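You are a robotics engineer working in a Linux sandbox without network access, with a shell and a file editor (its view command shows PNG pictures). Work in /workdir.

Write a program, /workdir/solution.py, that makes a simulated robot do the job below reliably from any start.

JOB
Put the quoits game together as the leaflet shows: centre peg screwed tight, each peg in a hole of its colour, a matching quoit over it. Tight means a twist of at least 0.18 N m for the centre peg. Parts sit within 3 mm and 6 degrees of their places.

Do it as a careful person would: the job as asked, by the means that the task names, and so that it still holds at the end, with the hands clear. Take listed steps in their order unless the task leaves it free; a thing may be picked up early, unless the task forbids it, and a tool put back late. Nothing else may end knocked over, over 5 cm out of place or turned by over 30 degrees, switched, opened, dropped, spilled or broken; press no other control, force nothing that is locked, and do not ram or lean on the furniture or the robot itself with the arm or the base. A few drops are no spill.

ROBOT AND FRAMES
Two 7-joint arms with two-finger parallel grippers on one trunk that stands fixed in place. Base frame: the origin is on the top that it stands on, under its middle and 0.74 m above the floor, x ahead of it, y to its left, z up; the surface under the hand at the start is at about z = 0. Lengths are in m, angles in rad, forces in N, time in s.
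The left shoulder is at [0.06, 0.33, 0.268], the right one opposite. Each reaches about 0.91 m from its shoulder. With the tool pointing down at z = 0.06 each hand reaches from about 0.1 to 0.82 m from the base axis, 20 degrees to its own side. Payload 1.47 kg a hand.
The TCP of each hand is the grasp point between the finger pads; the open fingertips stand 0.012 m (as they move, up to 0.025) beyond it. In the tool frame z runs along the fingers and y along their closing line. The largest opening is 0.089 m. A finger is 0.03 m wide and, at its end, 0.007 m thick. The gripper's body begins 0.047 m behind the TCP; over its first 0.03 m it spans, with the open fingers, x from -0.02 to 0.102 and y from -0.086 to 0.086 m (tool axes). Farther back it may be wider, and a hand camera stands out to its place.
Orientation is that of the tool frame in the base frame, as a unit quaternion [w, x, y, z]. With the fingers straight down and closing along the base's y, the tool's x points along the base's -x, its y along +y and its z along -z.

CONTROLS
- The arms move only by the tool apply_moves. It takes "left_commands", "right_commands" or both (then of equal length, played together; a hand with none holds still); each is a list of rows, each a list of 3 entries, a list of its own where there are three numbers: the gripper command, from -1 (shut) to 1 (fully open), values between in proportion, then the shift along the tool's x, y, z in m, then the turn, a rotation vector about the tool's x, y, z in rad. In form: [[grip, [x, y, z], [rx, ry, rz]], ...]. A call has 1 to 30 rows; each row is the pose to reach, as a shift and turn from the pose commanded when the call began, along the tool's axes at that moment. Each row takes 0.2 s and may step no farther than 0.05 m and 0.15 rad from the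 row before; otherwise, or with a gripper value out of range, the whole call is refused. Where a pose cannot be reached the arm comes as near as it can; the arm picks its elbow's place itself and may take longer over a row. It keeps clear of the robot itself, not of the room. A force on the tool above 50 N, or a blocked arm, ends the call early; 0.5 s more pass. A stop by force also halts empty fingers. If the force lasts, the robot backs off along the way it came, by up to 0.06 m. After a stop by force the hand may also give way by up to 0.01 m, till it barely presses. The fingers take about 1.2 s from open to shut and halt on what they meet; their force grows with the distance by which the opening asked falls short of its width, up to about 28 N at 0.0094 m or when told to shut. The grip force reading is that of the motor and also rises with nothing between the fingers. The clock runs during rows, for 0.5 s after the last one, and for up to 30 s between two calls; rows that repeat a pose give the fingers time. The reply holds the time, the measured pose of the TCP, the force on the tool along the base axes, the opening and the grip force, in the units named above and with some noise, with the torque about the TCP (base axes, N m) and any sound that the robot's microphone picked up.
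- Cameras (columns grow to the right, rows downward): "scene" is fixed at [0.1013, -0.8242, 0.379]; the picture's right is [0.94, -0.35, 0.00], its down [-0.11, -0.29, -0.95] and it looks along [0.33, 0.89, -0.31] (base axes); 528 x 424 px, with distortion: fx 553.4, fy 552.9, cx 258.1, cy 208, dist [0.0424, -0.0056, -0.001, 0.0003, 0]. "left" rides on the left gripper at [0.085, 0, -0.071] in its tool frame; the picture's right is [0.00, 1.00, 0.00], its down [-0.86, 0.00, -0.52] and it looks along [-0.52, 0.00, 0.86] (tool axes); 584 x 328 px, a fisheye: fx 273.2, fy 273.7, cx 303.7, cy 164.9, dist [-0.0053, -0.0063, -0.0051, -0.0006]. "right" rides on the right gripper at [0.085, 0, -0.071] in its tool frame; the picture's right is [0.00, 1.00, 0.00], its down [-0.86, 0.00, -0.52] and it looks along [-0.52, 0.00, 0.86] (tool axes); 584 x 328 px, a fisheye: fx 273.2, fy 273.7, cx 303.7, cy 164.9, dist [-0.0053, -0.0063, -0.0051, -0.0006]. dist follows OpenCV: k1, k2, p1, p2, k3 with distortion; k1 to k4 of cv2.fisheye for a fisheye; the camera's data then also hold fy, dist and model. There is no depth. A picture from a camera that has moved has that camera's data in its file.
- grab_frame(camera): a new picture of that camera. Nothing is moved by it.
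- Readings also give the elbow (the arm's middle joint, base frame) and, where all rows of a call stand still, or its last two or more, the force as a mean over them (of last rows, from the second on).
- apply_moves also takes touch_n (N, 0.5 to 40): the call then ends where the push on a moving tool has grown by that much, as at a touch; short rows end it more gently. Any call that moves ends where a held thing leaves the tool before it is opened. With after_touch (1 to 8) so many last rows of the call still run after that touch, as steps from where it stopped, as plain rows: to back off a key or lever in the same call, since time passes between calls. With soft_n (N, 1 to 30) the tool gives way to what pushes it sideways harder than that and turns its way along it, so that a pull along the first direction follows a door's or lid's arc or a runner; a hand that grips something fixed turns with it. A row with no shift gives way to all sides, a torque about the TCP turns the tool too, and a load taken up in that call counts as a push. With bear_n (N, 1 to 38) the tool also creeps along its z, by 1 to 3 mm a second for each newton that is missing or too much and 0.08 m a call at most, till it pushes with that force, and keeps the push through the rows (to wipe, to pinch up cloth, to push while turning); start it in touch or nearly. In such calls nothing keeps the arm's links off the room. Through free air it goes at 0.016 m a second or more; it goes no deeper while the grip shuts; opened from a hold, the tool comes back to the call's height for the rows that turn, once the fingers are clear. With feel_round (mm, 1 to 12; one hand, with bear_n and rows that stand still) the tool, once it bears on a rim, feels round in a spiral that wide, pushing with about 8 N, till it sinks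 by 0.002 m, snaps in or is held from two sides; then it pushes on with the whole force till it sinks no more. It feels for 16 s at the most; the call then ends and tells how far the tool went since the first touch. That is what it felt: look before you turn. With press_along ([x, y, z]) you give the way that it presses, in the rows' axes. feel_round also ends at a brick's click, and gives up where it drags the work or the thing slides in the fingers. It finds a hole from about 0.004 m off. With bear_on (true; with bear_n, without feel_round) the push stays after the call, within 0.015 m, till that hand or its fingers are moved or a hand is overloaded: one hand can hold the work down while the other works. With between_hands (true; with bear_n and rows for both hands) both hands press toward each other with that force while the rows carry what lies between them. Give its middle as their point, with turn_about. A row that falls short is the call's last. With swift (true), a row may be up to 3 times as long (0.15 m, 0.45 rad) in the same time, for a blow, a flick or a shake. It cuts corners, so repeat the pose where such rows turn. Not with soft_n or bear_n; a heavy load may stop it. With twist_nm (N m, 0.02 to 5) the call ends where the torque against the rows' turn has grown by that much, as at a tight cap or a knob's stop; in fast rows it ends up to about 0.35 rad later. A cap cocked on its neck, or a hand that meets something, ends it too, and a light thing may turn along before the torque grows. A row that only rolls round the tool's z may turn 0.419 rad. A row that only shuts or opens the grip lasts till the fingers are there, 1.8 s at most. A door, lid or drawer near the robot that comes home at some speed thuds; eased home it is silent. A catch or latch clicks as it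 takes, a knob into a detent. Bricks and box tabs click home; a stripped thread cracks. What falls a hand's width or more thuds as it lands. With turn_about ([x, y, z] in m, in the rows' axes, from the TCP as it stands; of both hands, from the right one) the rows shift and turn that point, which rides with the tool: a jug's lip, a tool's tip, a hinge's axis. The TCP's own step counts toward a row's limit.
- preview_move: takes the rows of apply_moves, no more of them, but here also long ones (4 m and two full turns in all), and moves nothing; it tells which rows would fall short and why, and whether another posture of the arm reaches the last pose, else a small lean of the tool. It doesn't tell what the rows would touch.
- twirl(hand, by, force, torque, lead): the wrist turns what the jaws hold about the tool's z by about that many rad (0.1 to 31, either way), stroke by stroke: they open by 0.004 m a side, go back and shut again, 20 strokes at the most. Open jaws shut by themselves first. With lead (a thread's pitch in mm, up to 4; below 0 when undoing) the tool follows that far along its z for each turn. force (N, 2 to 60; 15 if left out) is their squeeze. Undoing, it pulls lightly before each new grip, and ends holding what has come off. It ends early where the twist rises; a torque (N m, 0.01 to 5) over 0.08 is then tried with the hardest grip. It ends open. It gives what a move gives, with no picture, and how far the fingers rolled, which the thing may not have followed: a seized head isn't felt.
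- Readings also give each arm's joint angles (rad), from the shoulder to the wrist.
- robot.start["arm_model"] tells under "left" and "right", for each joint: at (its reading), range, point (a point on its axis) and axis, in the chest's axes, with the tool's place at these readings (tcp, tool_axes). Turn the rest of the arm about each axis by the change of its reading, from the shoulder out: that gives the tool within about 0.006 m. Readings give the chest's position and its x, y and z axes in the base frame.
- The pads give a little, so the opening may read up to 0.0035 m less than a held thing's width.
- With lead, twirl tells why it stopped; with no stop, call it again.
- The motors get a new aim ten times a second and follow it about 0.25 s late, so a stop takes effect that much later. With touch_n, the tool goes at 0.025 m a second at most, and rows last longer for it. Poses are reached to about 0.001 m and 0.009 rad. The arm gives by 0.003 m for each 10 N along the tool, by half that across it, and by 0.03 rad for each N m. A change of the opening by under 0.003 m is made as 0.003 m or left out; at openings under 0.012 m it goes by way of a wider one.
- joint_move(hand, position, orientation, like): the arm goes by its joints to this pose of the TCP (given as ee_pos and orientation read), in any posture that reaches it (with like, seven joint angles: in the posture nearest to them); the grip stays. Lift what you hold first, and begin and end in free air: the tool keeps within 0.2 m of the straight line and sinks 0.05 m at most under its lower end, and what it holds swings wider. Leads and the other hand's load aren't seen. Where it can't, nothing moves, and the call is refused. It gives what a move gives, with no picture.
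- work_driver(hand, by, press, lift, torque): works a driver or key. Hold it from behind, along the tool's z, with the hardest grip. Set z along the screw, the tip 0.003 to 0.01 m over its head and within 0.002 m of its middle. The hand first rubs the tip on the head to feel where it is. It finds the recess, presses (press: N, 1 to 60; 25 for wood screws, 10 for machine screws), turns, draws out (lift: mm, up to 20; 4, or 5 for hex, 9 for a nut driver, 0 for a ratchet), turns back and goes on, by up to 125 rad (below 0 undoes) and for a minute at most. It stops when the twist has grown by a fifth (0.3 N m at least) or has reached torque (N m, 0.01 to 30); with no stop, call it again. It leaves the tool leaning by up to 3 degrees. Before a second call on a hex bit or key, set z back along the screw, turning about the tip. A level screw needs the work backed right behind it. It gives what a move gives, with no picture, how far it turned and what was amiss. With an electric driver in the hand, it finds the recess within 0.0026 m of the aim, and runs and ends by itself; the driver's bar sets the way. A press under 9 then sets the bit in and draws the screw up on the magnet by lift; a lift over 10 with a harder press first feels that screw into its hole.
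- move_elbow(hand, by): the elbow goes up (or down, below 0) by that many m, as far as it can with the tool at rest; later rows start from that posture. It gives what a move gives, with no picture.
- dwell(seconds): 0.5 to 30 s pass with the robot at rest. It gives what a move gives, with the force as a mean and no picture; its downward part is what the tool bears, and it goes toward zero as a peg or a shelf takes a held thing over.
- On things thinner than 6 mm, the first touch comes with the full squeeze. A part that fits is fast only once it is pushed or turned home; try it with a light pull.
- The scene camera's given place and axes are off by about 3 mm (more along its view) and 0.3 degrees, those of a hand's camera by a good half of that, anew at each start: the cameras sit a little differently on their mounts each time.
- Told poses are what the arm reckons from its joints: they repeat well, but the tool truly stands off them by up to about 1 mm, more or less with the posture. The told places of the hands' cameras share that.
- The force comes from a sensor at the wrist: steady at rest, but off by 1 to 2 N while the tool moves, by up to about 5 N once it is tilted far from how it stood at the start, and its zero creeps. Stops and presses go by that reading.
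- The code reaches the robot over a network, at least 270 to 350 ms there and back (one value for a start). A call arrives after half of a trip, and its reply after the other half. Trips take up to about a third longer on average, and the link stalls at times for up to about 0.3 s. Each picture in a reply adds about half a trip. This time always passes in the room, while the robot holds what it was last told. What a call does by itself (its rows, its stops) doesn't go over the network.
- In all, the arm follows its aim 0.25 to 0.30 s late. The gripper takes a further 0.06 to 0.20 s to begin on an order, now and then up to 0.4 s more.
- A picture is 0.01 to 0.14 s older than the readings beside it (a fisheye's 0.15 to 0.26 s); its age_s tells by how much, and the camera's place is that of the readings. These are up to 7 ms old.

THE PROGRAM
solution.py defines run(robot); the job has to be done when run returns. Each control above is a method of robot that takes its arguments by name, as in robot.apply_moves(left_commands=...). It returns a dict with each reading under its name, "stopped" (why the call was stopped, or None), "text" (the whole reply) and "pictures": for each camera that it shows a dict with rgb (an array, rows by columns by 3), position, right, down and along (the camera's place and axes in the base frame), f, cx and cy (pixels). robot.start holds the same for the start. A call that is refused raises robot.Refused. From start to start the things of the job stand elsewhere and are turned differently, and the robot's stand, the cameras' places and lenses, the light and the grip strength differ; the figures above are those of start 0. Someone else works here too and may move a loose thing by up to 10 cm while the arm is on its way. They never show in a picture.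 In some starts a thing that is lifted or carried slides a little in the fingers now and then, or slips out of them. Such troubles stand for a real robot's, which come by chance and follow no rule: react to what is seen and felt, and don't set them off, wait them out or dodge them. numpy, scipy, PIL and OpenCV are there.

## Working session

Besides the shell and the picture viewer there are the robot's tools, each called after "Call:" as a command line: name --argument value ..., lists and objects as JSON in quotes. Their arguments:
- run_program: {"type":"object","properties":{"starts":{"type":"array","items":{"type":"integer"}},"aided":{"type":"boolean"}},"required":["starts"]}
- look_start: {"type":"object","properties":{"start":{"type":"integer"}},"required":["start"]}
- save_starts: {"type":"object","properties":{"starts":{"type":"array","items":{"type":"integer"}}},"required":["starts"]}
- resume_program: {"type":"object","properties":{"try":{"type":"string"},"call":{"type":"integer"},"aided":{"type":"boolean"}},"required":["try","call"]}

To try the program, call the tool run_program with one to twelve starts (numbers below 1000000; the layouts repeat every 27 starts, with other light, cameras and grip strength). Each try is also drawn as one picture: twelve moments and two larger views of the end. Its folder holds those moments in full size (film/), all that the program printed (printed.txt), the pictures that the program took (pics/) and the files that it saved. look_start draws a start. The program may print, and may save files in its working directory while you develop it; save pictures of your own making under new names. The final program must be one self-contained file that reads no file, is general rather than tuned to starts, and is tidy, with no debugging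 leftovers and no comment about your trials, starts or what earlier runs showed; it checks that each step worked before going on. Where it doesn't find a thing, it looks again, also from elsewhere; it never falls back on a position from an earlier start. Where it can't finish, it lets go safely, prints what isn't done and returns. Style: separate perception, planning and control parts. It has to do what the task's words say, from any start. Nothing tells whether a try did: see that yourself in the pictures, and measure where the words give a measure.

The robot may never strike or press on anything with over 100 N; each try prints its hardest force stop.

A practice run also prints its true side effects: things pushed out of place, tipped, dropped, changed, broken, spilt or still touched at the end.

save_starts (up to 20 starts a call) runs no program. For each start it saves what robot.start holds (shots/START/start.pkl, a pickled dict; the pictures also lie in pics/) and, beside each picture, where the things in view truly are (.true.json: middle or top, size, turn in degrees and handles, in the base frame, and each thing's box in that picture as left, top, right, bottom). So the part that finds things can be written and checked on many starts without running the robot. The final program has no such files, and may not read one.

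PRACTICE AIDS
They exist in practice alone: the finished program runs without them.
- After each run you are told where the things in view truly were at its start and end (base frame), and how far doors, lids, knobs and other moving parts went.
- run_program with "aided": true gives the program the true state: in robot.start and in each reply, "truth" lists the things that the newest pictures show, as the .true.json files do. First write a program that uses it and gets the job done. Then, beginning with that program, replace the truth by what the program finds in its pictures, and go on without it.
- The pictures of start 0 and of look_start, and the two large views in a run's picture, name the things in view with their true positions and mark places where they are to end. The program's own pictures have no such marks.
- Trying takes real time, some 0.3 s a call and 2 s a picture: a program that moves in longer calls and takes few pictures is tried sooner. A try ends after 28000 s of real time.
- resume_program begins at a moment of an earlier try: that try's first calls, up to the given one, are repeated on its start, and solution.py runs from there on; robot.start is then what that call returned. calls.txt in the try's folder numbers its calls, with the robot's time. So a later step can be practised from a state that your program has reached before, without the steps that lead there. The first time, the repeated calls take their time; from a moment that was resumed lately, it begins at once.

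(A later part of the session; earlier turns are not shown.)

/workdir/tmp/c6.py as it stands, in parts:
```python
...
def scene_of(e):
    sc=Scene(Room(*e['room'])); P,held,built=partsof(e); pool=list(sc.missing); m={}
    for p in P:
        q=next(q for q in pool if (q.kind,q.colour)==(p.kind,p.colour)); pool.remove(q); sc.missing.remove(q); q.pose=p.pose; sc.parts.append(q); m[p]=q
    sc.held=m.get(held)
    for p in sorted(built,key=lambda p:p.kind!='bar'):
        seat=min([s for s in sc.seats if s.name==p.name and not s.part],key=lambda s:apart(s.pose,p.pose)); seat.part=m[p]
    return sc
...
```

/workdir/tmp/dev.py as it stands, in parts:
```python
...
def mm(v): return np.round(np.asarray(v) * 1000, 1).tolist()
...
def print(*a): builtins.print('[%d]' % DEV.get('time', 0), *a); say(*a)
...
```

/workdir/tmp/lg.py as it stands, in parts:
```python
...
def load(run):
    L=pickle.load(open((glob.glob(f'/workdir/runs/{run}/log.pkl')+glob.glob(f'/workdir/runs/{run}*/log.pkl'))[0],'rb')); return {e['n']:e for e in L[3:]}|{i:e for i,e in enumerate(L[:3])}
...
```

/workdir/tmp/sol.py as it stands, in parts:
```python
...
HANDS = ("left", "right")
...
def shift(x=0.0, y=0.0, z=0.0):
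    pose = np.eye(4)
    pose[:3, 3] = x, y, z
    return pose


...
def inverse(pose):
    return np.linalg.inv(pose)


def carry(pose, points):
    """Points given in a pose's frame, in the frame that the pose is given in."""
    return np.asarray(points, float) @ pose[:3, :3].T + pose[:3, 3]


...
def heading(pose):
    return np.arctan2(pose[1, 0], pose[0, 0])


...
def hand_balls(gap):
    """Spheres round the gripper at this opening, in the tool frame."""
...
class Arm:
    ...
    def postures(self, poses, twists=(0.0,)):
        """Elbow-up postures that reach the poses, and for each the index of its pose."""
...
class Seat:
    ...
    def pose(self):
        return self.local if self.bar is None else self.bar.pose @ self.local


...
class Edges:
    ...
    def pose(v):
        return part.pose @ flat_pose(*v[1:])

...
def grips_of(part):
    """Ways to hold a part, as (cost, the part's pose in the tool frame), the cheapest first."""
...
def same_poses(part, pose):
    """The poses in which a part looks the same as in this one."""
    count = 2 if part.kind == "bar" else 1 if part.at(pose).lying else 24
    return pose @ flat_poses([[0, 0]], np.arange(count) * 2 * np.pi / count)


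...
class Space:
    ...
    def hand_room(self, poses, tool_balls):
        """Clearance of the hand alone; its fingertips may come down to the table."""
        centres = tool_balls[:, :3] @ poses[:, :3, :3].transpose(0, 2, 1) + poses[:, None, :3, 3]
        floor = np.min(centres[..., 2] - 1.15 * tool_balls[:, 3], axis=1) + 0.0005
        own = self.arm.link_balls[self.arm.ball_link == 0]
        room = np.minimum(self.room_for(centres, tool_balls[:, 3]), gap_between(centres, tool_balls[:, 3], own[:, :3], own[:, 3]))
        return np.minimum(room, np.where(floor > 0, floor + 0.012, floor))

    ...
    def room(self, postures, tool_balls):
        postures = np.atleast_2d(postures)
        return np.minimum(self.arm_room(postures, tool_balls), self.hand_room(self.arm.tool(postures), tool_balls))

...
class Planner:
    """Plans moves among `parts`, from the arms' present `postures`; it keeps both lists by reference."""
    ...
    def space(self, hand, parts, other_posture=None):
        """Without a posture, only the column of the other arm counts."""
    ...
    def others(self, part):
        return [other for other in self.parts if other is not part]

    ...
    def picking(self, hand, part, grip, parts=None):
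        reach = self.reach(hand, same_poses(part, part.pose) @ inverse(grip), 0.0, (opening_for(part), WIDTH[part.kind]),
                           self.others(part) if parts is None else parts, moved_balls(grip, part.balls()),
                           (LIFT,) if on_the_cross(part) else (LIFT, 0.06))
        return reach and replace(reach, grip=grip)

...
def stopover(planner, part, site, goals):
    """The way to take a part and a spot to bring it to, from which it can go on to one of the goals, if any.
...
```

View /workdir/tmp/a.jpg

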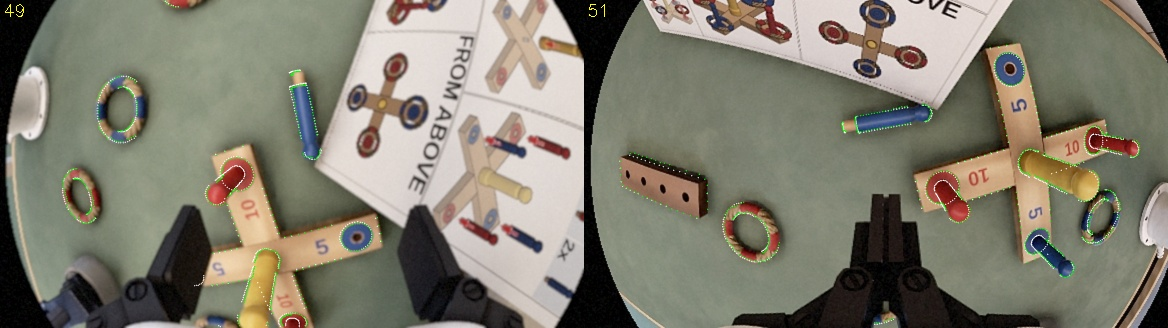

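```bash
cd /workdir; cat src/00_head.py src/10_arm.py src/20_parts.py; cat tmp/lg.py
```

```text
"""Assembles the quoits game with two arms and their hand cameras.

The file has four parts:
  MODELS      sizes of the game's parts, and the arms' kinematics and shapes
  PERCEPTION  colours, search for the parts and the room, exact poses from edges
  PLANNING    clearances, postures, paths, grasps and the place to build on
  CONTROL     moves, checked steps and the order of the job

Lengths are in m, angles in rad, forces in N. A pose is a 4 x 4 matrix, in the
base frame unless its name says otherwise.
"""
import copy
from contextlib import suppress
from dataclasses import dataclass, field, replace

import cv2
import numpy as np
from scipy import ndimage
from scipy.spatial.transform import Rotation

HANDS = ("left", "right")
UP = np.array([0.0, 0.0, 1.0])


class Trouble(Exception):
    """A step could not be done, or did not work."""


class NoWay(Trouble):
    """An arm has no free way to where it should go, or the robot refuses it."""


# =============================================================================
# MODELS
# =============================================================================

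def wrap(angle, period=2 * np.pi):
    return (angle + period / 2) % period - period / 2


def unit(vector):
    return vector / (np.linalg.norm(vector, axis=-1, keepdims=True) + 1e-12)


def shift(x=0.0, y=0.0, z=0.0):
    pose = np.eye(4)
    pose[:3, 3] = x, y, z
    return pose


def turn(x=0.0, y=0.0, z=0.0):
    pose = np.eye(4)
    pose[:3, :3] = Rotation.from_rotvec([x, y, z]).as_matrix()
    return pose


def flat_pose(x, y, yaw=0.0, z=0.0):
    return shift(x, y, z) @ turn(z=yaw)


def inverse(pose):
    return np.linalg.inv(pose)


def carry(pose, points):
    """Points given in a pose's frame, in the frame that the pose is given in."""
    return np.asarray(points, float) @ pose[:3, :3].T + pose[:3, 3]


def rotvec(pose):
    return Rotation.from_matrix(pose[..., :3, :3]).as_rotvec()


def heading(pose):
    return np.arctan2(pose[1, 0], pose[0, 0])


def lean(pose):
    """Angle between a pose's z and the vertical."""
    return np.arccos(np.clip(pose[2, 2], -1, 1))


def apart(pose, other):
    """Distance between two poses, seen from above."""
    return np.hypot(*(pose[:2, 3] - other[:2, 3]))


def circle(radius, z=0.0, count=24, x=0.0):
    angles = np.arange(count) * 2 * np.pi / count
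    return np.c_[x + radius * np.cos(angles), radius * np.sin(angles), np.full(count, z)]


def lattice(xs, ys, zs):
    return np.stack(np.meshgrid(xs, ys, zs, indexing="ij"), -1).reshape(-1, 3).astype(float)


def balls(points, radius):
    """Spheres as rows of x, y, z and radius."""
    points = np.atleast_2d(points)
    return np.c_[points, np.full(len(points), radius)]


def moved_balls(pose, spheres):
    return np.c_[carry(pose, spheres[:, :3]), spheres[:, 3]]
# ---- The robot --------------------------------------------------------------

FULL_GAP = 0.0887
TOOL_DOWN = np.diag([1.0, -1.0, -1.0, 1.0])
EYE = np.array([0.085, 0.0, -0.071])  # the hand camera, in the tool frame
GAZE = np.array([-0.36, 0.0, 0.93])  # a way in which it sees past the fingertips
JOINT_AXES = np.array([[0, 0, 1], [0, 1, 0]] * 3 + [[0, 0, 1]], float)
# Capsules round the right arm's links (the left arm is its mirror image), with all joints
# at zero and seen from the shoulder: number of joints before the link, two ends, radius.
LINK_CAPSULES = (
    (0, (0, 0, -0.245), (0, 0, -0.12), 0.056),
    (1, (0, 0, -0.08), (0, 0, -0.04), 0.054),
    (1, (0, -0.015, 0), (0, 0.03, 0), 0.057),
    (2, (0, 0.08, -0.005), (0, 0.08, 0.12), 0.054),
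    (2, (0, 0.04, 0.115), (0, 0, 0.115), 0.054),
    (2, (0, 0, 0.155), (0, 0, 0.195), 0.05),
    (3, (0.02, 0.015, 0.235), (0.0525, 0.035, 0.293), 0.047),
    (3, (0.0525, 0, 0.293), (0.0525, -0.035, 0.293), 0.047),
    (4, (0.0525, -0.068, 0.293), (-0.025, -0.068, 0.385), 0.046),
    (4, (-0.025, -0.01, 0.385), (-0.025, 0, 0.49), 0.045),
    (5, (-0.025, -0.015, 0.525), (-0.025, -0.06, 0.58), 0.038),
    (5, (-0.025, -0.055, 0.615), (-0.025, -0.05, 0.64), 0.042),
    (6, (-0.025, 0.022, 0.6355), (-0.065, 0, 0.6355), 0.046),
    (6, (-0.101, 0, 0.63), (-0.101, 0, 0.72), 0.046),
)


def tool_down(yaw, pitch=0.0):
    """Fingers down with the camera toward `yaw`, then tilted so that the camera's side rises."""
    return turn(z=yaw) @ TOOL_DOWN @ turn(y=pitch)


def finger_reach(gap):
    """How far the fingertips stand beyond the TCP; the linkage lengthens as it shuts."""
    return np.sqrt(0.055 ** 2 - (0.0355 - (FULL_GAP - gap) / 2) ** 2) - 0.030


def hand_balls(gap):
    """Spheres round the gripper at this opening, in the tool frame."""
    pad, tip = gap / 2, finger_reach(gap)
    knuckle = np.array([0, pad + 0.012, tip - 0.042])
    joint = np.array([0, pad + 0.046, tip - 0.068])
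    finger = np.vstack([
        balls(lattice([-0.012, -0.004, 0.004, 0.012], [pad + 0.0035], [tip - 0.004]), 0.0045),
        balls(lattice([-0.01, 0, 0.01], [pad + 0.006], [tip - 0.016, tip - 0.03]), 0.007),
        balls([knuckle, (knuckle + [0, 0.02, -0.055]) / 2], 0.013),
        balls(np.linspace(knuckle, joint, 4)[1:], 0.01),
        balls((joint + [0, 0.04, -0.1]) / 2, 0.012)])
    return np.vstack([
        finger, finger * [1, -1, 1, 1],
        balls(lattice([0], [-0.034, 0, 0.034], [-0.069]), 0.024),
        balls(lattice([0], [-0.02, 0.02], [-0.1, -0.14]), 0.04),
        balls([-0.04, 0, -0.1], 0.026),
        balls([0.055, 0, -0.11], 0.024),
        balls([0.093, 0, -0.083], 0.03)])


class Arm:
    """Kinematics and shape of one arm; all methods work on stacks of postures."""

    def __init__(self, start, hand):
        model = start["arm_model"][hand]
        chest = np.eye(4)
        chest[:3, :3], chest[:3, 3] = np.transpose(start["chest axes"]), start["chest position"]
        self.limits = np.array(model["range"])
        points, axes, undo = [], [], chest
        for point, axis, angle in zip(model["point"], model["axis"], model["at"]):
            axis = unit(np.array(axis))
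            points.append(carry(undo, point))
            axes.append(undo[:3, :3] @ axis)
            undo = undo @ shift(*point) @ turn(*(-angle * axis)) @ inverse(shift(*point))
        tool = shift(*model["tcp"])
        tool[:3, :3] = Rotation.from_matrix(np.transpose(model["tool_axes"])).as_matrix()
        self.points, self.axes, self.rest_tool = np.array(points), np.array(axes), undo @ tool
        self.signs = np.sign(np.sum(self.axes * JOINT_AXES, axis=1))
        self.shoulder = np.r_[self.points[0, :2], self.points[1, 2]]
        in_plane = np.array([1.0, 0.0, 1.0])
        self.upper_arm = (self.points[3] - self.shoulder) * in_plane
        self.forearm = (self.points[5] - self.points[3]) * in_plane
        self.wrist_to_tcp = (self.rest_tool[:3, 3] - self.points[5]) * in_plane
        self.cross = np.array([np.cross(np.eye(3), axis) for axis in self.axes])
        links, spheres, mirror = [], [], [1, -np.sign(self.shoulder[1]), 1]
        for link, a, b, radius in LINK_CAPSULES:
            count = int(np.linalg.norm(np.subtract(a, b)) / 0.045) + 2
            links += [link] * count
            spheres.append(balls(np.linspace(a, b, count) * mirror + self.shoulder, radius))
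        self.ball_link, self.link_balls = np.array(links), np.vstack(spheres)

    def frames(self, postures):
        """Motion of the base and of each link away from the zero posture."""
        angles = np.atleast_2d(postures)[..., None, None]
        steps = np.zeros((len(angles), 7, 4, 4))
        steps[..., :3, :3] = np.eye(3) + np.sin(angles) * self.cross + (1 - np.cos(angles)) * (self.cross @ self.cross)
        steps[..., :3, 3] = self.points - (steps[..., :3, :3] @ self.points[..., None])[..., 0]
        steps[..., 3, 3] = 1
        frames = np.tile(np.eye(4), (len(angles), 8, 1, 1))
        for joint in range(7):
            frames[:, joint + 1] = frames[:, joint] @ steps[:, joint]
        return frames

    def tool(self, postures):
        return self.frames(postures)[:, 7] @ self.rest_tool

    def spheres(self, postures, tool_balls):
        """Centres and radii of the links' spheres, followed by those that ride on the tool."""
        frames = self.frames(postures)
        links, tool = frames[:, self.ball_link], frames[:, 7] @ self.rest_tool
        on_links = (links[..., :3, :3] @ self.link_balls[:, :3, None])[..., 0] + links[..., :3, 3]
        on_tool = tool_balls[:, :3] @ tool[:, :3, :3].transpose(0, 2, 1) + tool[:, None, :3, 3]
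        return np.concatenate([on_links, on_tool], axis=1), np.r_[self.link_balls[:, 3], tool_balls[:, 3]]

    def follow(self, postures, targets, rounds=12):
        """Postures at the target poses with the least joint motion, and what is still missing."""
        postures = np.array(np.atleast_2d(postures), float)
        for _ in range(rounds):
            frames = self.frames(postures)
            tool = frames[:, 7] @ self.rest_tool
            error = np.hstack([targets[..., :3, 3] - tool[:, :3, 3],
                               0.3 * rotvec(targets[..., :3, :3] @ tool[:, :3, :3].transpose(0, 2, 1))])
            if np.abs(error).max() < 2e-4:
                break
            axes = (frames[:, :7, :3, :3] @ self.axes[..., None])[..., 0]
            points = (frames[:, :7, :3, :3] @ self.points[..., None])[..., 0] + frames[:, :7, :3, 3]
            jacobian = np.concatenate([np.cross(axes, tool[:, None, :3, 3] - points), 0.3 * axes], axis=2)
            normal = jacobian.transpose(0, 2, 1) @ jacobian + 1e-4 * np.eye(6)
            step = (jacobian @ np.linalg.solve(normal, error[..., None]))[..., 0]
            postures += step * np.minimum(1, 0.25 / (np.abs(step).max(axis=1, keepdims=True) + 1e-9))
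        return postures, np.linalg.norm(error, axis=1)

    def _reach_wrist(self, poses, twist, roll):
        """Joints 1, 2 and 4 for given joints 3 and 7, and by how much the wrist's axes then fail to meet."""
        axes = poses[..., :3, :3] @ self.rest_tool[:3, :3].T
        cos, sin = np.cos(roll)[..., None], np.sin(roll)[..., None]
        x6, y6 = axes[..., 0] * cos - axes[..., 1] * sin, axes[..., 0] * sin + axes[..., 1] * cos
        wrist = poses[..., :3, 3] - self.shoulder - x6 * self.wrist_to_tcp[0] - axes[..., 2] * self.wrist_to_tcp[2]
        (ux, _, uz), (fx, _, fz) = self.upper_arm, self.forearm
        upper, fore = np.hypot(ux, uz), np.hypot(fx, fz)
        bend = (np.sum(wrist ** 2, axis=-1) - upper ** 2 - fore ** 2) / (2 * upper * fore)
        q4 = np.arccos(np.clip(bend, -1, 1)) + np.arctan2(ux, uz) - np.arctan2(fx, fz)
        out, high = ux + fx * np.cos(q4) + fz * np.sin(q4), uz - fx * np.sin(q4) + fz * np.cos(q4)
        span = np.hypot(out * np.cos(twist), high)
        polar = np.arccos(np.clip(wrist[..., 2] / span, -1, 1))
        q2 = polar - np.arctan2(out * np.cos(twist), high)
        q1 = np.arctan2(wrist[..., 1], wrist[..., 0]) - np.arctan2(out * np.sin(twist), span * np.sin(polar))
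        x, y, z = np.sin(q4) * np.cos(twist), np.sin(q4) * np.sin(twist), np.cos(q4)
        x, z = x * np.cos(q2) + z * np.sin(q2), z * np.cos(q2) - x * np.sin(q2)
        z5 = np.stack([x * np.cos(q1) - y * np.sin(q1), x * np.sin(q1) + y * np.cos(q1), z], axis=-1)
        return q1, q2, q4, np.sum(z5 * y6, axis=-1)

    def postures(self, poses, twists=(0.0,)):
        """Elbow-up postures that reach the poses, and for each the index of its pose."""
        poses, twists, rolls = np.asarray(poses), np.asarray(twists), np.linspace(-np.pi, np.pi, 37)
        miss = self._reach_wrist(poses[:, None, None], twists[None, :, None], rolls[None, None, :])[3]
        index, which, cell = np.nonzero(miss[..., :-1] * miss[..., 1:] < 0)
        if not len(index):
            return np.zeros((0, 7)), index
        before, after = miss[index, which, cell], miss[index, which, cell + 1]
        roll = rolls[cell] + (rolls[1] - rolls[0]) * before / (before - after)
        q1, q2, q4, _ = self._reach_wrist(poses[index], twists[which], roll)
        found = np.c_[wrap(q1), q2, twists[which], q4, 0 * q1, 0 * q1, roll]
        rest = (self.frames(found * self.signs)[:, 4, :3, :3].transpose(0, 2, 1) @ poses[index, :3, :3]
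                @ self.rest_tool[:3, :3].T @ Rotation.from_euler("z", -roll[:, None]).as_matrix())
        found[:, 4], found[:, 5] = np.arctan2(-rest[:, 0, 1], rest[:, 1, 1]), np.arctan2(-rest[:, 2, 0], rest[:, 2, 2])
        found *= self.signs
        near = np.linalg.norm(self.tool(found)[:, :3, 3] - poses[index, :3, 3], axis=1) < 0.01
        good = near & self.within_limits(found)
        return found[good], index[good]

    def within_limits(self, postures, margin=0.1):
        return np.all((postures > self.limits[:, 0] + margin) & (postures < self.limits[:, 1] - margin), axis=-1)
# ---- The game ---------------------------------------------------------------
# A bar's, a quoit's and the holder's frame lies in the middle of its underside, x along
# its length. A peg's frame lies in its lower end, z toward its head.

BAR = (0.270, 0.045, 0.020)
HOLE_OFFSET, DISC_RADIUS = 0.108, 0.0188
STUD_TOP, STUD_HOLE_RADIUS = 0.032, 0.0045
NOTCH_PLAY = 0.03  # how far the crossed bars can turn against each other
HOLDER, HOLDER_HOLES = (0.200, 0.050, 0.022), (-0.075, -0.025, 0.025, 0.075)
LEAFLET = (0.420, 0.193, 0.265)
QUOIT_RADIUS, QUOIT_TUBE, ROPE_RADIUS = 0.0357, 0.007, 0.0067
QUOIT_GIVE = 0.0043  # the share by which a quoit flattens for each newton of grip
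PEG_LENGTH, PEG_RADIUS, TENON_LENGTH, TENON_RADIUS = 0.096, 0.009, 0.015, 0.006
CENTRE_LENGTH, CENTRE_RADIUS, COLLAR_LENGTH, COLLAR_RADIUS = 0.117, 0.013, 0.018, 0.015
PEG_FOOT = HOLDER[2] - TENON_LENGTH


@dataclass
class Solid:
    """A box, or a cylinder about its z, with rounded edges."""
    pose: np.ndarray
    half: tuple
    rounding: float = 0.0
    cylinder: bool = False

    def distance(self, points):
        local = np.abs((points - self.pose[:3, 3]) @ self.pose[:3, :3])
        if self.cylinder:
            local[..., 0], local[..., 1] = np.hypot(local[..., 0], local[..., 1]), 0
        beyond = np.maximum(local - self.half, 0)
        return np.sqrt(np.einsum("...i,...i", beyond, beyond)) - self.rounding


def block(pose, size):
    return Solid(pose @ shift(z=size[2] / 2), tuple(np.divide(size, 2)))


def post(pose, radius, length):
    return Solid(pose @ shift(z=length / 2), (radius, radius, length / 2), cylinder=True)


@dataclass(eq=False)
class Part:
    kind: str  # "bar", "quoit", "peg", "centre peg" or "holder"
    colour: str
    pose: np.ndarray = field(repr=False)

    @property
    def name(self):
        if self.kind == "bar":
            return "lower bar" if self.colour == "red" else "upper bar"
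        return f"{self.colour} {self.kind}" if self.kind in ("quoit", "peg") else self.kind

    @property
    def is_rod(self):
        return self.kind in ("peg", "centre peg")

    @property
    def lying(self):
        return self.is_rod and lean(self.pose) > 0.8

    @property
    def rod(self):
        """Radius and length of a peg."""
        return (PEG_RADIUS, PEG_LENGTH) if self.kind == "peg" else (CENTRE_RADIUS, CENTRE_LENGTH)

    @property
    def middle(self):
        return carry(self.pose, [0, 0, self.rod[1] / 2 if self.is_rod else 0.01])

    def at(self, pose):
        return Part(self.kind, self.colour, pose)

    def solids(self):
        if self.kind == "bar":
            stud = [post(self.pose, 0.004, STUD_TOP)] if self.colour == "red" else []
            return [block(self.pose, BAR)] + stud
        if self.kind == "holder":
            return [block(self.pose, HOLDER)]
        if self.kind == "quoit":
            return [Solid(self.pose @ shift(z=QUOIT_TUBE), (QUOIT_RADIUS, QUOIT_RADIUS, 0), QUOIT_TUBE, True)]
        return [post(self.pose, *self.rod)]

    def balls(self):
        """Spheres that fill the part, in its own frame."""
        if self.kind == "bar":
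            return balls(lattice(np.linspace(-0.126, 0.126, 11), [-0.013, 0.013], [0.01]), 0.01)
        if self.kind == "holder":
            return balls(lattice(np.linspace(-0.09, 0.09, 9), [-0.015, 0.015], [0.011]), 0.011)
        if self.kind == "quoit":
            return balls(circle(QUOIT_RADIUS, QUOIT_TUBE, 24), QUOIT_TUBE)
        radius, length = self.rod
        return balls(lattice([0], [0], np.linspace(radius, length - radius, 9)), radius)

    def placed_balls(self):
        return moved_balls(self.pose, self.balls())


def on_the_cross(part):
    """Whether this is a quoit that lies on the bars, not on the table."""
    return part.kind == "quoit" and part.pose[2, 3] > 0.01


def lying_pose(part, x=0.0, y=0.0, yaw=0.0):
    """A peg on the table with its middle at x, y and its head toward `yaw`."""
    radius, length = part.rod
    sag = (COLLAR_RADIUS - CENTRE_RADIUS) / 0.09 if part.kind == "centre peg" else 0.0
    return flat_pose(x, y, yaw, radius + sag * length / 2) @ turn(y=np.pi / 2 + sag) @ shift(z=-length / 2)


def nearest_same(part, goal, pose):
    """The pose that looks like `goal` and takes the least turning from `pose`."""
    relative = inverse(goal) @ pose
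    yaw = np.arctan2(relative[1, 0] - relative[0, 1], relative[0, 0] + relative[1, 1])
    return goal @ turn(z=yaw - wrap(yaw, np.pi) if part.kind == "bar" else yaw)


@dataclass(eq=False)
class Seat:
    """A place for a part: on a bar, with which it moves, or on the table."""
    name: str
    local: np.ndarray = field(repr=False)
    bar: Part = None
    part: Part = None
    refits: int = 0

    @property
    def pose(self):
        return self.local if self.bar is None else self.bar.pose @ self.local


def seats_of(lower, upper):
    """The seats of the game, in the leaflet's order."""
    ends = [(bar, side) for bar in (lower, upper) for side in (1, -1)]
    return ([Seat("lower bar", np.eye(4), lower), Seat("upper bar", turn(z=np.pi / 2), lower),
             Seat("centre peg", shift(z=BAR[2]), lower)]
            + [Seat(f"{bar.colour} peg", shift(side * HOLE_OFFSET, 0, BAR[2] - TENON_LENGTH), bar) for bar, side in ends]
            + [Seat(f"{bar.colour} quoit", shift(side * HOLE_OFFSET, 0, BAR[2]), bar) for bar, side in ends])


def game_parts():
    """All parts of the game, in the order of the seats."""
    kinds = [("bar", "red"), ("bar", "blue"), ("centre peg", "yellow")]
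    kinds += [(kind, colour) for kind in ("peg", "quoit") for colour in ("red", "red", "blue", "blue")]
    return [Part(kind, colour, shift(z=PEG_FOOT if kind == "peg" else 0.0)) for kind, colour in kinds]


def finished_game(site):
    """All parts of the game in their places, with the lower bar at this pose."""
    parts = game_parts()
    parts[0].pose = site
    for part, seat in zip(parts, seats_of(*parts[:2])):
        part.pose = seat.pose
    return parts


def mast_balls():
    return np.vstack([balls([0, 0, 0.02], 0.055), balls(lattice([-0.09, -0.05, 0, 0.05], [0], [0.09]), 0.035),
                      balls(np.linspace([-0.015, 0, 0.1], [-0.19, 0, 1.0], 30), 0.025)])


def mast_solids():
    slope = -0.2
    return [post(shift(), 0.052, 0.045), post(shift(-0.02), 0.04, 0.09),
            block(shift(-0.0175, 0, 0.08), (0.19, 0.06, 0.035)),
            post(shift(-0.015, 0, 0.1) @ turn(y=slope), 0.022, 0.45),
            post(shift(-0.015, 0, 0.1) @ turn(y=slope) @ shift(z=0.42), 0.03, 0.45),
            block(shift(-0.17, 0, 0.88), (0.24, 0.26, 0.25))]


def foot_solids(arm):
    """An arm's flange and its cable plugs."""
    x, y, _ = arm.shoulder
    return [post(shift(x, y), 0.065, 0.012), block(shift(x - 0.07, y), (0.06, 0.05, 0.06))]


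@dataclass
class Room:
    """The table, whose frame has its y toward the wall, and the leaflet, which faces away from its y."""
    table: np.ndarray
    half_size: np.ndarray
    leaflet: np.ndarray

    def solids(self):
        width, depth, height = LEAFLET
        face = self.leaflet @ shift(z=height / 2) @ turn(x=np.arctan2(height, depth))
        return [block(self.table @ shift(0, self.half_size[1] + 0.26, -0.5), (6.0, 0.5, 3.0)),
                Solid(face, (width / 2, np.hypot(depth, height) / 2, 0.002), 0.012),
                block(self.leaflet @ shift(y=depth / 4), (width + 0.02, depth / 2, height / 2)),
                block(self.leaflet, (width + 0.02, depth, 0.005))]

    def inset(self, points):
        """How far points lie inside the table's edge."""
        local = carry(inverse(self.table), points)[..., :2]
        return np.min(self.half_size - np.abs(local), axis=-1)

    def openness(self, points, inset=0.02):
        """How far points lie off the leaflet and within an inset from the table's edge, seen from above."""
        local = np.abs(carry(inverse(self.leaflet), points))[..., :2]
        return np.minimum(self.inset(points) - inset, np.max(local - np.divide(LEAFLET[:2], 2), axis=-1))
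import sys,pickle,time,glob; sys.path.insert(0,'/workdir/tmp')
from sol import *
from mont import mont
np.set_printoptions(suppress=True, linewidth=200, legacy='1.25')
st0=pickle.load(open('/workdir/shots/0/start.pkl','rb')); arms={h:Arm(st0,h) for h in HANDS}
def mm(v): return np.round(np.asarray(v) * 1000, 1).tolist()
def load(run):
    L=pickle.load(open((glob.glob(f'/workdir/runs/{run}/log.pkl')+glob.glob(f'/workdir/runs/{run}*/log.pkl'))[0],'rb')); return {e['n']:e for e in L[3:]}|{i:e for i,e in enumerate(L[:3])}
def toolof(st,h):
    T=shift(*st[h+'_ee_pos']);T[:3,:3]=Rotation.from_quat(np.roll(st[h+'_orientation'],-1)).as_matrix();return T
def viewof(e,mount=None):
    v=View(dict(e['pic'],rgb=cv2.imdecode(e['png'],1)),e['mount'] if mount is None else mount); st=e['st']
    for h in HANDS:
        C,r=arms[h].spheres(st[h+'_joint angles'],hand_balls(st[h+'_finger_gap'])); v.hide(np.c_[C[0],r])
    v.hide(mast_balls()); return v
def partsof(e):
    P=[];held=None;built=[]
    for k,c,pose,h,b in e['parts']:
        p=Part(k,c,pose); P.append(p)
        if h: held=p; p.pose=toolof(e['st'],e['camera'])@e['grip']
        if b: built.append(p)
    return P,held,built
def named(P,n): return [p for p in P if p.name==n]
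def draw(view,items,S=3,crop=None,reach=2,gamma=.7):
    im=cv2.resize(view.rgb[...,::-1].astype(np.uint8),None,fx=S,fy=S,interpolation=cv2.INTER_CUBIC)
    im=(255*(im/255.)**gamma).astype(np.uint8); U=[]
    for it in items:
        e,pose=(match_part(view,it,reach),it.pose) if isinstance(it,Part) else it
        if not len(e.points): continue
        uv=view.project(carry(pose,e.points)); U.append(uv)
        for a,b,w in zip(uv,e.found,e.weights):
            cv2.circle(im,tuple(np.round((a+.5)*S-.5).astype(int)),1,(255,255,255),-1)
            if w>.2: cv2.circle(im,tuple(np.round((b+.5)*S-.5).astype(int)),1,(0,255,0),-1)
    if crop is None: return im
    if np.isscalar(crop):
        U=np.vstack(U); lo=np.maximum(U.min(0)-crop,0).astype(int); hi=(U.max(0)+crop).astype(int); crop=(*lo,*hi)
    return im[crop[1]*S:crop[3]*S,crop[0]*S:crop[2]*S]
def fitin(im,w=500,h=420):
    s=min(w/im.shape[1],h/im.shape[0]); return cv2.resize(im,None,fx=s,fy=s,interpolation=cv2.INTER_AREA if s<1 else cv2.INTER_CUBIC)
def sheet(run,ns,cols=3,w=584,crop=None,over=True):
    L=load(run); ims=[]
    for n in ns:
        e=L[n]; v=viewof(e); P,held,built=partsof(e)
        ims.append(fitin(draw(v,[p for p in P if np.linalg.norm(p.middle-v.eye)<.5] if over else [],2,crop),w,w))
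    mont(ims,cols,'/workdir/tmp/a.jpg',labels=[str(n) for n in ns])
if __name__=='__main__':
    a=sys.argv; sheet(a[1],list(map(int,a[2].split(','))),int(a[3]) if len(a)>3 else 3,int(a[4]) if len(a)>4 else 584)
```

```bash
cd /workdir/tmp; cat > p117.py <<'E'
from c6 import *
import sys
run,n=sys.argv[1],int(sys.argv[2])
L=load(run); e=L[n]; sc=scene_of(e)
st=e['st']; post={h:np.array(st[h+'_joint angles']) for h in HANDS}
pl=Planner(arms,sc.room,sc.parts,post)
print('leaflet',sc.room.leaflet[:2,3],np.degrees(heading(sc.room.leaflet)))
for peg in [p for p in sc.loose if p.lying]:
  print(peg.name,peg.middle, 'in leaflet frame',carry(inverse(sc.room.leaflet),[peg.pose[:3,3],carry(peg.pose,[0,0,.096])]))
  for c,g in grips_of(peg):
    contact=peg.pose@inverse(g)
    for h in HANDS:
        sp=pl.space(h,pl.others(peg)); hb=np.vstack([hand_balls(.038),hand_balls(.018)])
        poses=same_poses(peg,peg.pose)@inverse(g)
        rooms=[sp.hand_room(shift(z=z)@poses,hb).max() for z in (0,.03,.06,.105)]
        print(c,h,mm(rooms),len(arms[h].postures(poses,(0,.35,-.35,.75,-.75))[0]),bool(pl.picking(h,peg,g)))
  t=time.time(); print(stopover(pl,peg,sc.lower.pose,[s.pose for s in sc.seats if s.name==peg.name and not s.part]),time.time()-t)
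E
python3 p117.py 029_start117 51
```

```text
leaflet [0.65679269 0.05101856] -140.7188733853925
blue peg [0.44341259 0.04327522 0.009     ] in leaflet frame [[ 0.128797   -0.15361013  0.009     ]
 [ 0.21134125 -0.10459538  0.009     ]]
0 left [-20.7, -9.6, 8.0, 34.5] 6 False
0 right [-20.7, -9.6, 8.0, 34.5] 9 False
0.3 left [-21.2, -18.1, -0.4, 26.1] 5 False
0.3 right [-21.2, -18.1, -0.4, 26.1] 9 False
0.6 left [-20.7, -3.0, 14.7, 41.2] 9 False
0.6 right [-20.7, -3.0, 14.7, 41.2] 12 False
1 left [-14.2, 3.5, 21.1, 47.6] 9 False
1 right [-14.2, 3.5, 21.1, 47.6] 8 False
1 left [-14.2, 3.5, 21.1, 47.6] 9 False
1 right [-14.2, 3.5, 21.1, 47.6] 8 False
1.5 left [-7.4, 10.3, 27.9, 50.0] 9 False
1.5 right [-7.4, 10.3, 27.9, 50.0] 3 False
3 left [-0.1, 16.9, 34.6, 50.0] 9 False
3 right [-0.1, 16.9, 34.6, 50.0] 8 False
3 left [-0.1, 16.9, 34.6, 50.0] 9 False
3 right [-0.1, 16.9, 34.6, 50.0] 8 False
3 left [-19.0, -6.8, 10.8, 37.3] 9 False
3 right [-19.0, -6.8, 10.8, 37.3] 8 False
3 left [-19.0, -6.8, 10.8, 37.3] 9 False
3 right [-19.0, -6.8, 10.8, 37.3] 8 False
None 0.09413599967956543
```

```bash
cd /workdir; cat tmp/probe_head.py; ls runs | tr '\n' ' '; echo; head -50 runs/027_start99/printed.txt | cut -c1-220; ls runs/027_start99; ls -t tmp/*.py | head -12
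```

```text
import numpy as np
from scipy.spatial.transform import Rotation
def state(r):
    return ' '.join('%s(%d,%d,%d|%d,%d)' % (t["name"][0] + t["name"].split()[-1][0], *np.round(np.array(t["centre"]) * 1000), t["yaw"], t["tilt"]) for t in r.get("truth", []) if t["name"] in ("red peg", "blue peg", "lower bar", "upper bar", "centre peg"))
class P:
    def __init__(s, robot, hand="right"):
        s.r, s.h = robot, hand; s.last = robot.start; s.grip = -1
    def move(s, d, n=1, **k):
        R = Rotation.from_quat(np.roll(s.last[s.h + "_orientation"], -1)).as_matrix(); d = R.T @ d
        s.last = s.r.apply_moves(**{s.h + "_commands": [[s.grip, (d * min((i + 1) / n, 1)).tolist(), [0, 0, 0]] for i in range(n + 1)]}, **k)
        return s.last
    def show(s):
        print(s.last["time_s"], s.last[s.h + "_ee_pos"][2], s.last[s.h + "_wrist_force"], s.last.get("heard", ""), state(s.r.grab_frame(camera=s.h)))
    def dwell(s, t):
        s.last = s.r.dwell(seconds=t)
003_start0 004_start0 005_start0 006_start0 007_start0 008_start0 009_start0 010_start11 010_start15 010_start16 010_start20 010_start21 010_start23 010_start3 010_start5 010_start7 010_start8 011_start0 012_start21 013_start16 013_start2 013_start21 013_start9 014_start16 014_start2 014_start21 014_start9 015_start16 016_start27 016_start28 016_start30 016_start31 016_start32 016_start35 016_start37 016_start38 016_start40 016_start41 016_start42 016_start43 017_start37 018_start29 018_start33 018_start34 018_start36 018_start39 018_start44 018_start45 018_start46 018_start47 018_start48 018_start49 018_start50 019_start33 019_start34 019_start44 019_start47 019_start51 019_start52 019_start53 019_start54 019_start55 019_start58 019_start64 019_start67 020_start54 021_start54 022_start100 022_start83 022_start84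 022_start86 022_start89 022_start90 022_start92 022_start93 022_start95 022_start96 022_start97 022_start99 023_start99 024_start99 025_start99 026_start101 026_start102 026_start103 026_start104 026_start105 026_start106 026_start107 026_start108 026_start109 026_start112 026_start114 026_start115 027_start99 028_start101 029_start116 029_start117 029_start118 029_start119 029_start120 029_start121 029_start122 029_start123 029_start124 029_start125 029_start126 029_start127 
555.5 0.0627 [-1.1, -0.4, -1.6]  lb(494,217,16|13,0) ub(494,218,10|103,0) bp(574,136,18|-57,102) rp(445,204,49|3,121) rp(629,177,9|84,90) bp(469,323,53|149,0) cp(494,217,79|53,0)
557.4 0.0626 [-0.7, 0.1, -1.4]  lb(494,217,16|13,0) ub(494,218,10|103,0) bp(574,136,18|-57,102) rp(445,204,49|4,120) rp(629,177,9|84,90) bp(469,323,53|149,0) cp(494,217,79|53,0)
559.3 0.0626 [-0.7, 0.1, -1.5]  lb(494,217,16|13,0) ub(494,218,10|103,0) bp(574,136,18|-57,102) rp(445,204,49|4,120) rp(629,177,9|84,90) bp(469,323,53|149,0) cp(494,217,79|53,0)
561.2 0.0626 [-0.8, 0.2, -1.5]  lb(494,217,16|13,0) ub(494,218,10|103,0) bp(574,136,18|-57,102) rp(445,204,49|4,120) rp(629,177,9|84,90) bp(469,323,53|149,0) cp(494,217,79|53,0)
563.1 0.0626 [-0.9, 0.1, -1.5]  lb(494,217,16|13,0) ub(494,218,10|103,0) bp(574,136,18|-57,102) rp(445,204,49|4,120) rp(629,177,9|84,90) bp(469,323,53|149,0) cp(494,217,79|53,0)
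565.0 0.0626 [-0.9, 0.1, -1.4]  lb(494,217,16|13,0) ub(494,218,10|103,0) bp(574,136,18|-57,102) rp(445,204,49|4,120) rp(629,177,9|84,90) bp(469,323,53|149,0) cp(494,217,79|53,0)
calls.txt
film
film.png
pics
printed.txt
solution.py
tmp/p117.py
tmp/sol.py
tmp/touch.py
tmp/r5.py
tmp/dev.py
tmp/e2.py
tmp/watch.py
tmp/r4.py
tmp/r2.py
tmp/probe_head.py
tmp/r3.py
tmp/e1.py
```

```bash
cd /workdir; grep -n -A22 "TAKE red quoit" runs/026_start102/diag.txt | head -60 | cut -c1-200; cat src/80_body.py
```

```text
6:[  14 p8 c9] TAKE red quoit right cost 1.0 at [0.432 0.051 0.01 ] tilt 50 q [ 1.1  0.6  0.   1.6 -0.8  1.4  2.3]
7-[  38 p9 c13]   track lb[0.2,-1.6,0.0]y-0.2 bq[0.2,0.1,0.0] rq[0.4,0.6,0.0]
8-[  50 p9 c17]   took True 0.0125 27.4
9-[  50 p9 c17]  BRING [[0.5, -0.275]]
10-[  55 p10 c20]   in hand 0.76 moved [-0.4, 1.5, 0.0] [0.3,0.4,-0.3]
11-[  55 p10 c20]   track rq[-0.7,-0.8,0.0]
12-[  57 p10 c21]   q [ 0.5  0.3  0.   2.1 -0.9  1.2  2.4]
13-[  65 p10 c23]    touch True [-0.3, -0.1, 0.3] F [-0.6, 0.2, 0.3]
14-[  65 p10 c23]   let go at [499.7, -275.1, 0.0] F [-0.6, 0.2, 0.3]
15-[  69 p11 c26]   track rq[-0.2,-0.7,0.0] rq[0.3,0.6,0.0]
16-[  69 p11 c26] TAKE upper bar right cost 2.0 at [0.19  0.264 0.01 ] tilt 0 q [ 1.3  0.4  0.   1.8  0.   0.9 -0.4]
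17-[  83 p12 c31]   track h[2.0,-0.1,-0.0]y-0.3 ub[0.8,-0.9,0.0]y0.4
18-[  94 p12 c35]   took True 0.0452 27.2
19-[  94 p12 c35]  BRING [[0.3, 0.018]]
20-[ 101 p13 c39]   in hand 0.91 d [-0.9, -0.3, -0.0] rot [-0.5, -0.2, -0.2] origin moved [-1.0, -0.2, 0.1] [-1.7,0.4,-0.3]y0.1t0/0.6
21-[ 101 p13 c39]   track lb[-0.9,0.1,0.0]y0.5 bq[0.9,2.6,0.0]
22-[ 101 p13 c39]   seat True [-0.9,0.1,0.0]y0.5 [299.1, 20.1]
23-[ 103 p13 c40]   q [ 0.9 -0.1  0.2  2.4  0.   0.8  1.1]
24-[ 107 p14 c42]   in hand 0.97 d [0.0, 0.0, 0.0] rot [0.1, 0.0, 0.2] origin moved [0.0, 0.1, -0.0] [-1.4,0.8,-0.4]y-0.5
25-[ 107 p14 c42]   seat True [-1.3,0.0,0.0]y0.5 [298.7, 20.0]
26-[ 114 p14 c44]    touch True [-0.6, 0.3, 0.4] F [-0.1, 0.5, -1.7]
27-[ 116 p14 c45]    press True [-0.6, 0.3, 0.1]
28-[ 116 p14 c45]   let go at [298.1, 20.3, 0.1] F [-1.0, -0.4, 1.7]
--
142:[ 521 p50 c248] TAKE red quoit right cost 3.1 at [ 0.501 -0.272  0.01 ] tilt 50 q [-0.4  0.7  0.4  1.5  0.3  1.7 -2.5]
143-[ 543 p51 c254]   track rq[-1.5,-1.0,0.0] bq[-0.0,-0.1,0.0] bq[-1.8,0.0,0.0] rq[0.2,0.1,0.0]
144-[ 555 p51 c258]   took True 0.0129 28.1
145-[ 555 p51 c258]  BRING [[0.308, -0.103], [0.299, 0.113]]
146-[ 561 p52 c262]   in hand 0.59 moved [1.5, 0.1, 0.0] [-0.5,-0.5,0.0]t1/0.2
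147-[ 561 p52 c262]   track h[0.4,1.0,0.0]y0.4 bq[1.2,4.7,0.0]
148-[ 561 p52 c262]   seat True [1.3,0.1,-0.0]y0.5 [300.7, 113.0]
149-[ 563 p52 c263]   q [ 0.6  0.8  0.4  1.2  0.4  1.7 -2.3]
150-[ 568 p53 c265]   in hand 0.61 moved [-0.8, -0.0, 0.0] [-0.4,-0.4,-0.5]
151-[ 568 p53 c265]   seat True [0.3,0.2,0.0]y0.3 [300.0, 112.7]
152-[ 572 p53 c267]    touch True [0.7, 0.3, -0.2] F [0.1, 0.8, 0.3]
153-[ 572 p54 c268]   in hand 0.54 moved [0.3, 0.0, 0.0] [0.0,0.1,-1.0]t1/0.2
154-[ 572 p54 c268]   seat True [0.1,0.3,-0.0]y0.4 [300.7, 118.6]
155-[ 578 p54 c271]    touch True [0.2, 0.5, 0.1] F [-0.5, 0.1, -0.1]
156-[ 578 p55 c272]   in hand 0.53 moved [-0.6, -0.0, 0.0] [-0.7,0.1,-1.0]t1/0.2
157-[ 578 p55 c272]   seat True [-0.5,0.5,-0.0]y0.4 [300.3, 118.7]
158-[ 578 p55 c272]   let go at [300.3, 119.1, 20.0] F [-0.5, 0.1, -0.1]
159-[ 582 p56 c275]   seat True [0.2,-0.5,0.0]y0.6 [300.6, 118.1]
160-[ 582 p56 c275]   seated red quoit 0.59 off [1.1, 0.5] lean 0.0 [0.7,-0.3,0.0]
161-[ 582 p56 c275] TAKE blue quoit right cost 3.0 at [ 0.413 -0.134  0.01 ] tilt 50 q [-0.2  0.4  0.4  1.9  0.6  1.4 -2.4]
162-[ 594 p57 c278]   track lb[-1.0,0.6,-0.0]y0.2 ub[-1.0,-0.4,0.0]y-0.2 bq[-1.2,-0.3,0.0] bq[-0.5,0.7,0.0]
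163-[ 607 p57 c282]   took True 0.0135 27.6
164-[ 607 p57 c282]  BRING [[0.416, 0.021], [0.2, 0.003]]
--
177:[ 627 p61 c294] TAKE red quoit right cost 3.2 at [ 0.343 -0.403  0.01 ] tilt 50 q [-1.   0.1  0.4  2.3  0.6  1.4 -2.6]
178-[ 637 p62 c297]   track bq[-0.5,-0.5,0.0] rq[-0.9,-0.2,0.0]
179-[ 648 p62 c301]   took True 0.0135 27.5
180-[ 648 p62 c301]  BRING [[0.316, -0.096]]
181-[ 652 p63 c304]   in hand 0.52 moved [-0.9, 0.4, 0.0] [-0.2,0.5,-1.1]t1/0.2
182-[ 652 p63 c304]   track ub[-1.0,-0.3,0.0]y-0.3 bq[-0.9,-0.4,0.0]
183-[ 652 p63 c304]   seat True [-1.4,1.3,0.0]y0.3 [315.7, -95.4]
184-[ 654 p63 c305]   q [ 0.   0.3  0.4  2.1  0.5  1.5 -2.5]
185-[ 659 p64 c307]   in hand 0.56 moved [0.1, -0.0, 0.0] [-0.7,0.8,-1.2]t1/0.1
186-[ 659 p64 c307]   seat True [-0.6,0.8,0.0]y0.3 [316.6, -95.5]
187-[ 663 p64 c309]    touch True [0.5, 0.6, 0.0] F [-0.4, -0.3, 0.3]
188-[ 663 p65 c310]   in hand 0.47 moved [0.2, -0.1, 0.0] [-0.7,0.0,-1.0]t1/0.1
# =============================================================================
# CONTROL
# =============================================================================

# ---- Plain moves ------------------------------------------------------------

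class Body:
    """The robot: its newest readings, its cameras and its hands."""

    def __init__(self, robot):
        self.robot, self.readings, self.postures, self.heard_thud = robot, {}, {}, False
        self.arms = {name: Arm(robot.start, name) for name in HANDS}
        self.hands = {name: Hand(self, name) for name in HANDS}
        self.mounts = {camera: np.eye(4) for camera in robot.start["pictures"]}
        self.depths = {camera: [] for camera in HANDS}
        self.note(robot.start)

    def note(self, reply):
        self.readings.update(reply)
        self.heard_thud |= "thud" in str(reply.get("heard"))
        self.postures.update({name: np.array(self.readings[f"{name}_joint angles"]) for name in HANDS})

    def command(self, control, **arguments):
        """Calls one of the robot's controls; returns why it was stopped, or None."""
        try:
            reply = getattr(self.robot, control)(**arguments)
        except self.robot.Refused as refusal:
            raise NoWay(f"a move was refused ({refusal})") from refusal
        self.note(reply)
        return reply["stopped"]

    def view(self, camera, picture=None):
        """A new picture, or the given one, with the robot itself left out."""
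        view = View(picture or self.robot.grab_frame(camera=camera)["pictures"][camera], self.mounts[camera])
        for name, arm in self.arms.items():
            centres, radii = arm.spheres(self.postures[name], hand_balls(self.hands[name].gap))
            view.hide(np.c_[centres[0], radii])
        view.hide(mast_balls())
        return view

    def refine_mount(self, camera, view, parts):
        """Corrects a camera's place along its view by the sizes of all close parts that it has shown so far."""
        mount, depths = self.mounts[camera], self.depths[camera]
        misfits = [depth_misfit(view, part) for part in parts if np.linalg.norm(part.middle - view.eye) < 0.3]
        depths += [mount[2, 3]] * (not depths) + [mount[2, 3] + misfit for misfit in misfits if misfit is not None]
        self.mounts[camera] = mount @ shift(z=np.median(depths) - mount[2, 3])

    def look_round(self):
        """Views from both hand cameras while the wrists roll through most of a turn."""
        wrists = {name: self.postures[name][6] * self.arms[name].signs[6] for name in HANDS}
        steps = {name: -np.copysign(min(1.56, (abs(wrist) + 2.85) / 3), wrist) for name, wrist in wrists.items()}
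        views = {name: [] for name in HANDS}
        for _ in range(3):
            rows = {f"{name}_commands": self.hands[name].rows(np.zeros(3), steps[name] * UP, 4) for name in HANDS}
            self.command("apply_moves", twist_nm=1.5, **rows)
            for name in HANDS:
                views[name].append(self.view(name))
        return views


class Hand:
    """One arm's readings and moves. Moves that are not meant to touch anything fail if they are stopped."""

    def __init__(self, body, name):
        self.body, self.name, self.grip_order = body, name, 1.0

    def reading(self, what):
        return self.body.readings[f"{self.name}_{what}"]

    @property
    def pose(self):
        pose = shift(*self.reading("ee_pos"))
        pose[:3, :3] = Rotation.from_quat(np.roll(self.reading("orientation"), -1)).as_matrix()
        return pose

    @property
    def posture(self):
        return self.body.postures[self.name]

    @property
    def gap(self):
        return self.reading("finger_gap")

    def rows(self, way, twist, count):
        """Even steps to a shift and turn along the tool's axes, and a row of rest."""
        shares = np.minimum(np.arange(1, count + 2) / count, 1)
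        return [[self.grip_order, (share * way).tolist(), (share * twist).tolist()] for share in shares]

    def play(self, way, twist, count, **options):
        return self.body.command("apply_moves", **{f"{self.name}_commands": self.rows(way, twist, count)}, **options)

    def go(self, pose, step, **options):
        relative = inverse(self.pose) @ pose
        way, twist = relative[:3, 3], rotvec(relative)
        count = int(max(np.linalg.norm(way) / step, np.linalg.norm(twist) / 0.1)) + 1
        return self.play(way, twist, min(count, 29), **options)

    def expect_free(self, stopped):
        if stopped:
            raise Trouble(f"the {self.name} arm was {stopped}")

    def move(self, pose):
        self.expect_free(self.go(pose, 0.025))

    def rise(self, height):
        self.move(shift(z=height) @ self.pose)

    def feel_toward(self, pose, force=5.0, step=0.005):
        """Goes toward a pose; returns whether it touched something on the way."""
        return bool(self.go(pose, step, touch_n=force))

    def roll(self, angle, step, **options):
        return self.play(np.zeros(3), angle * UP, int(abs(angle) / step) + 1, **options)

    def order_gap(self, gap):
        self.grip_order = float(np.clip(2 * gap / FULL_GAP - 1, -1, 1))

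    def set_gap(self, gap):
        self.order_gap(gap)
        self.play(np.zeros(3), np.zeros(3), 1)

    def swing(self, posture, splits=3):
        """Goes straight in the joints to a posture; in shorter legs if the robot won't go there in one."""
        pose = self.body.arms[self.name].tool(posture)[0]
        orientation = np.roll(Rotation.from_matrix(pose[:3, :3]).as_quat(), 1)
        try:
            self.expect_free(self.body.command("joint_move", hand=self.name, position=pose[:3, 3].tolist(),
                                               orientation=orientation.tolist(), like=posture.tolist()))
        except NoWay:
            if not splits:
                raise
            self.swing((self.posture + posture) / 2, splits - 1)
            self.swing(posture, splits - 1)
```

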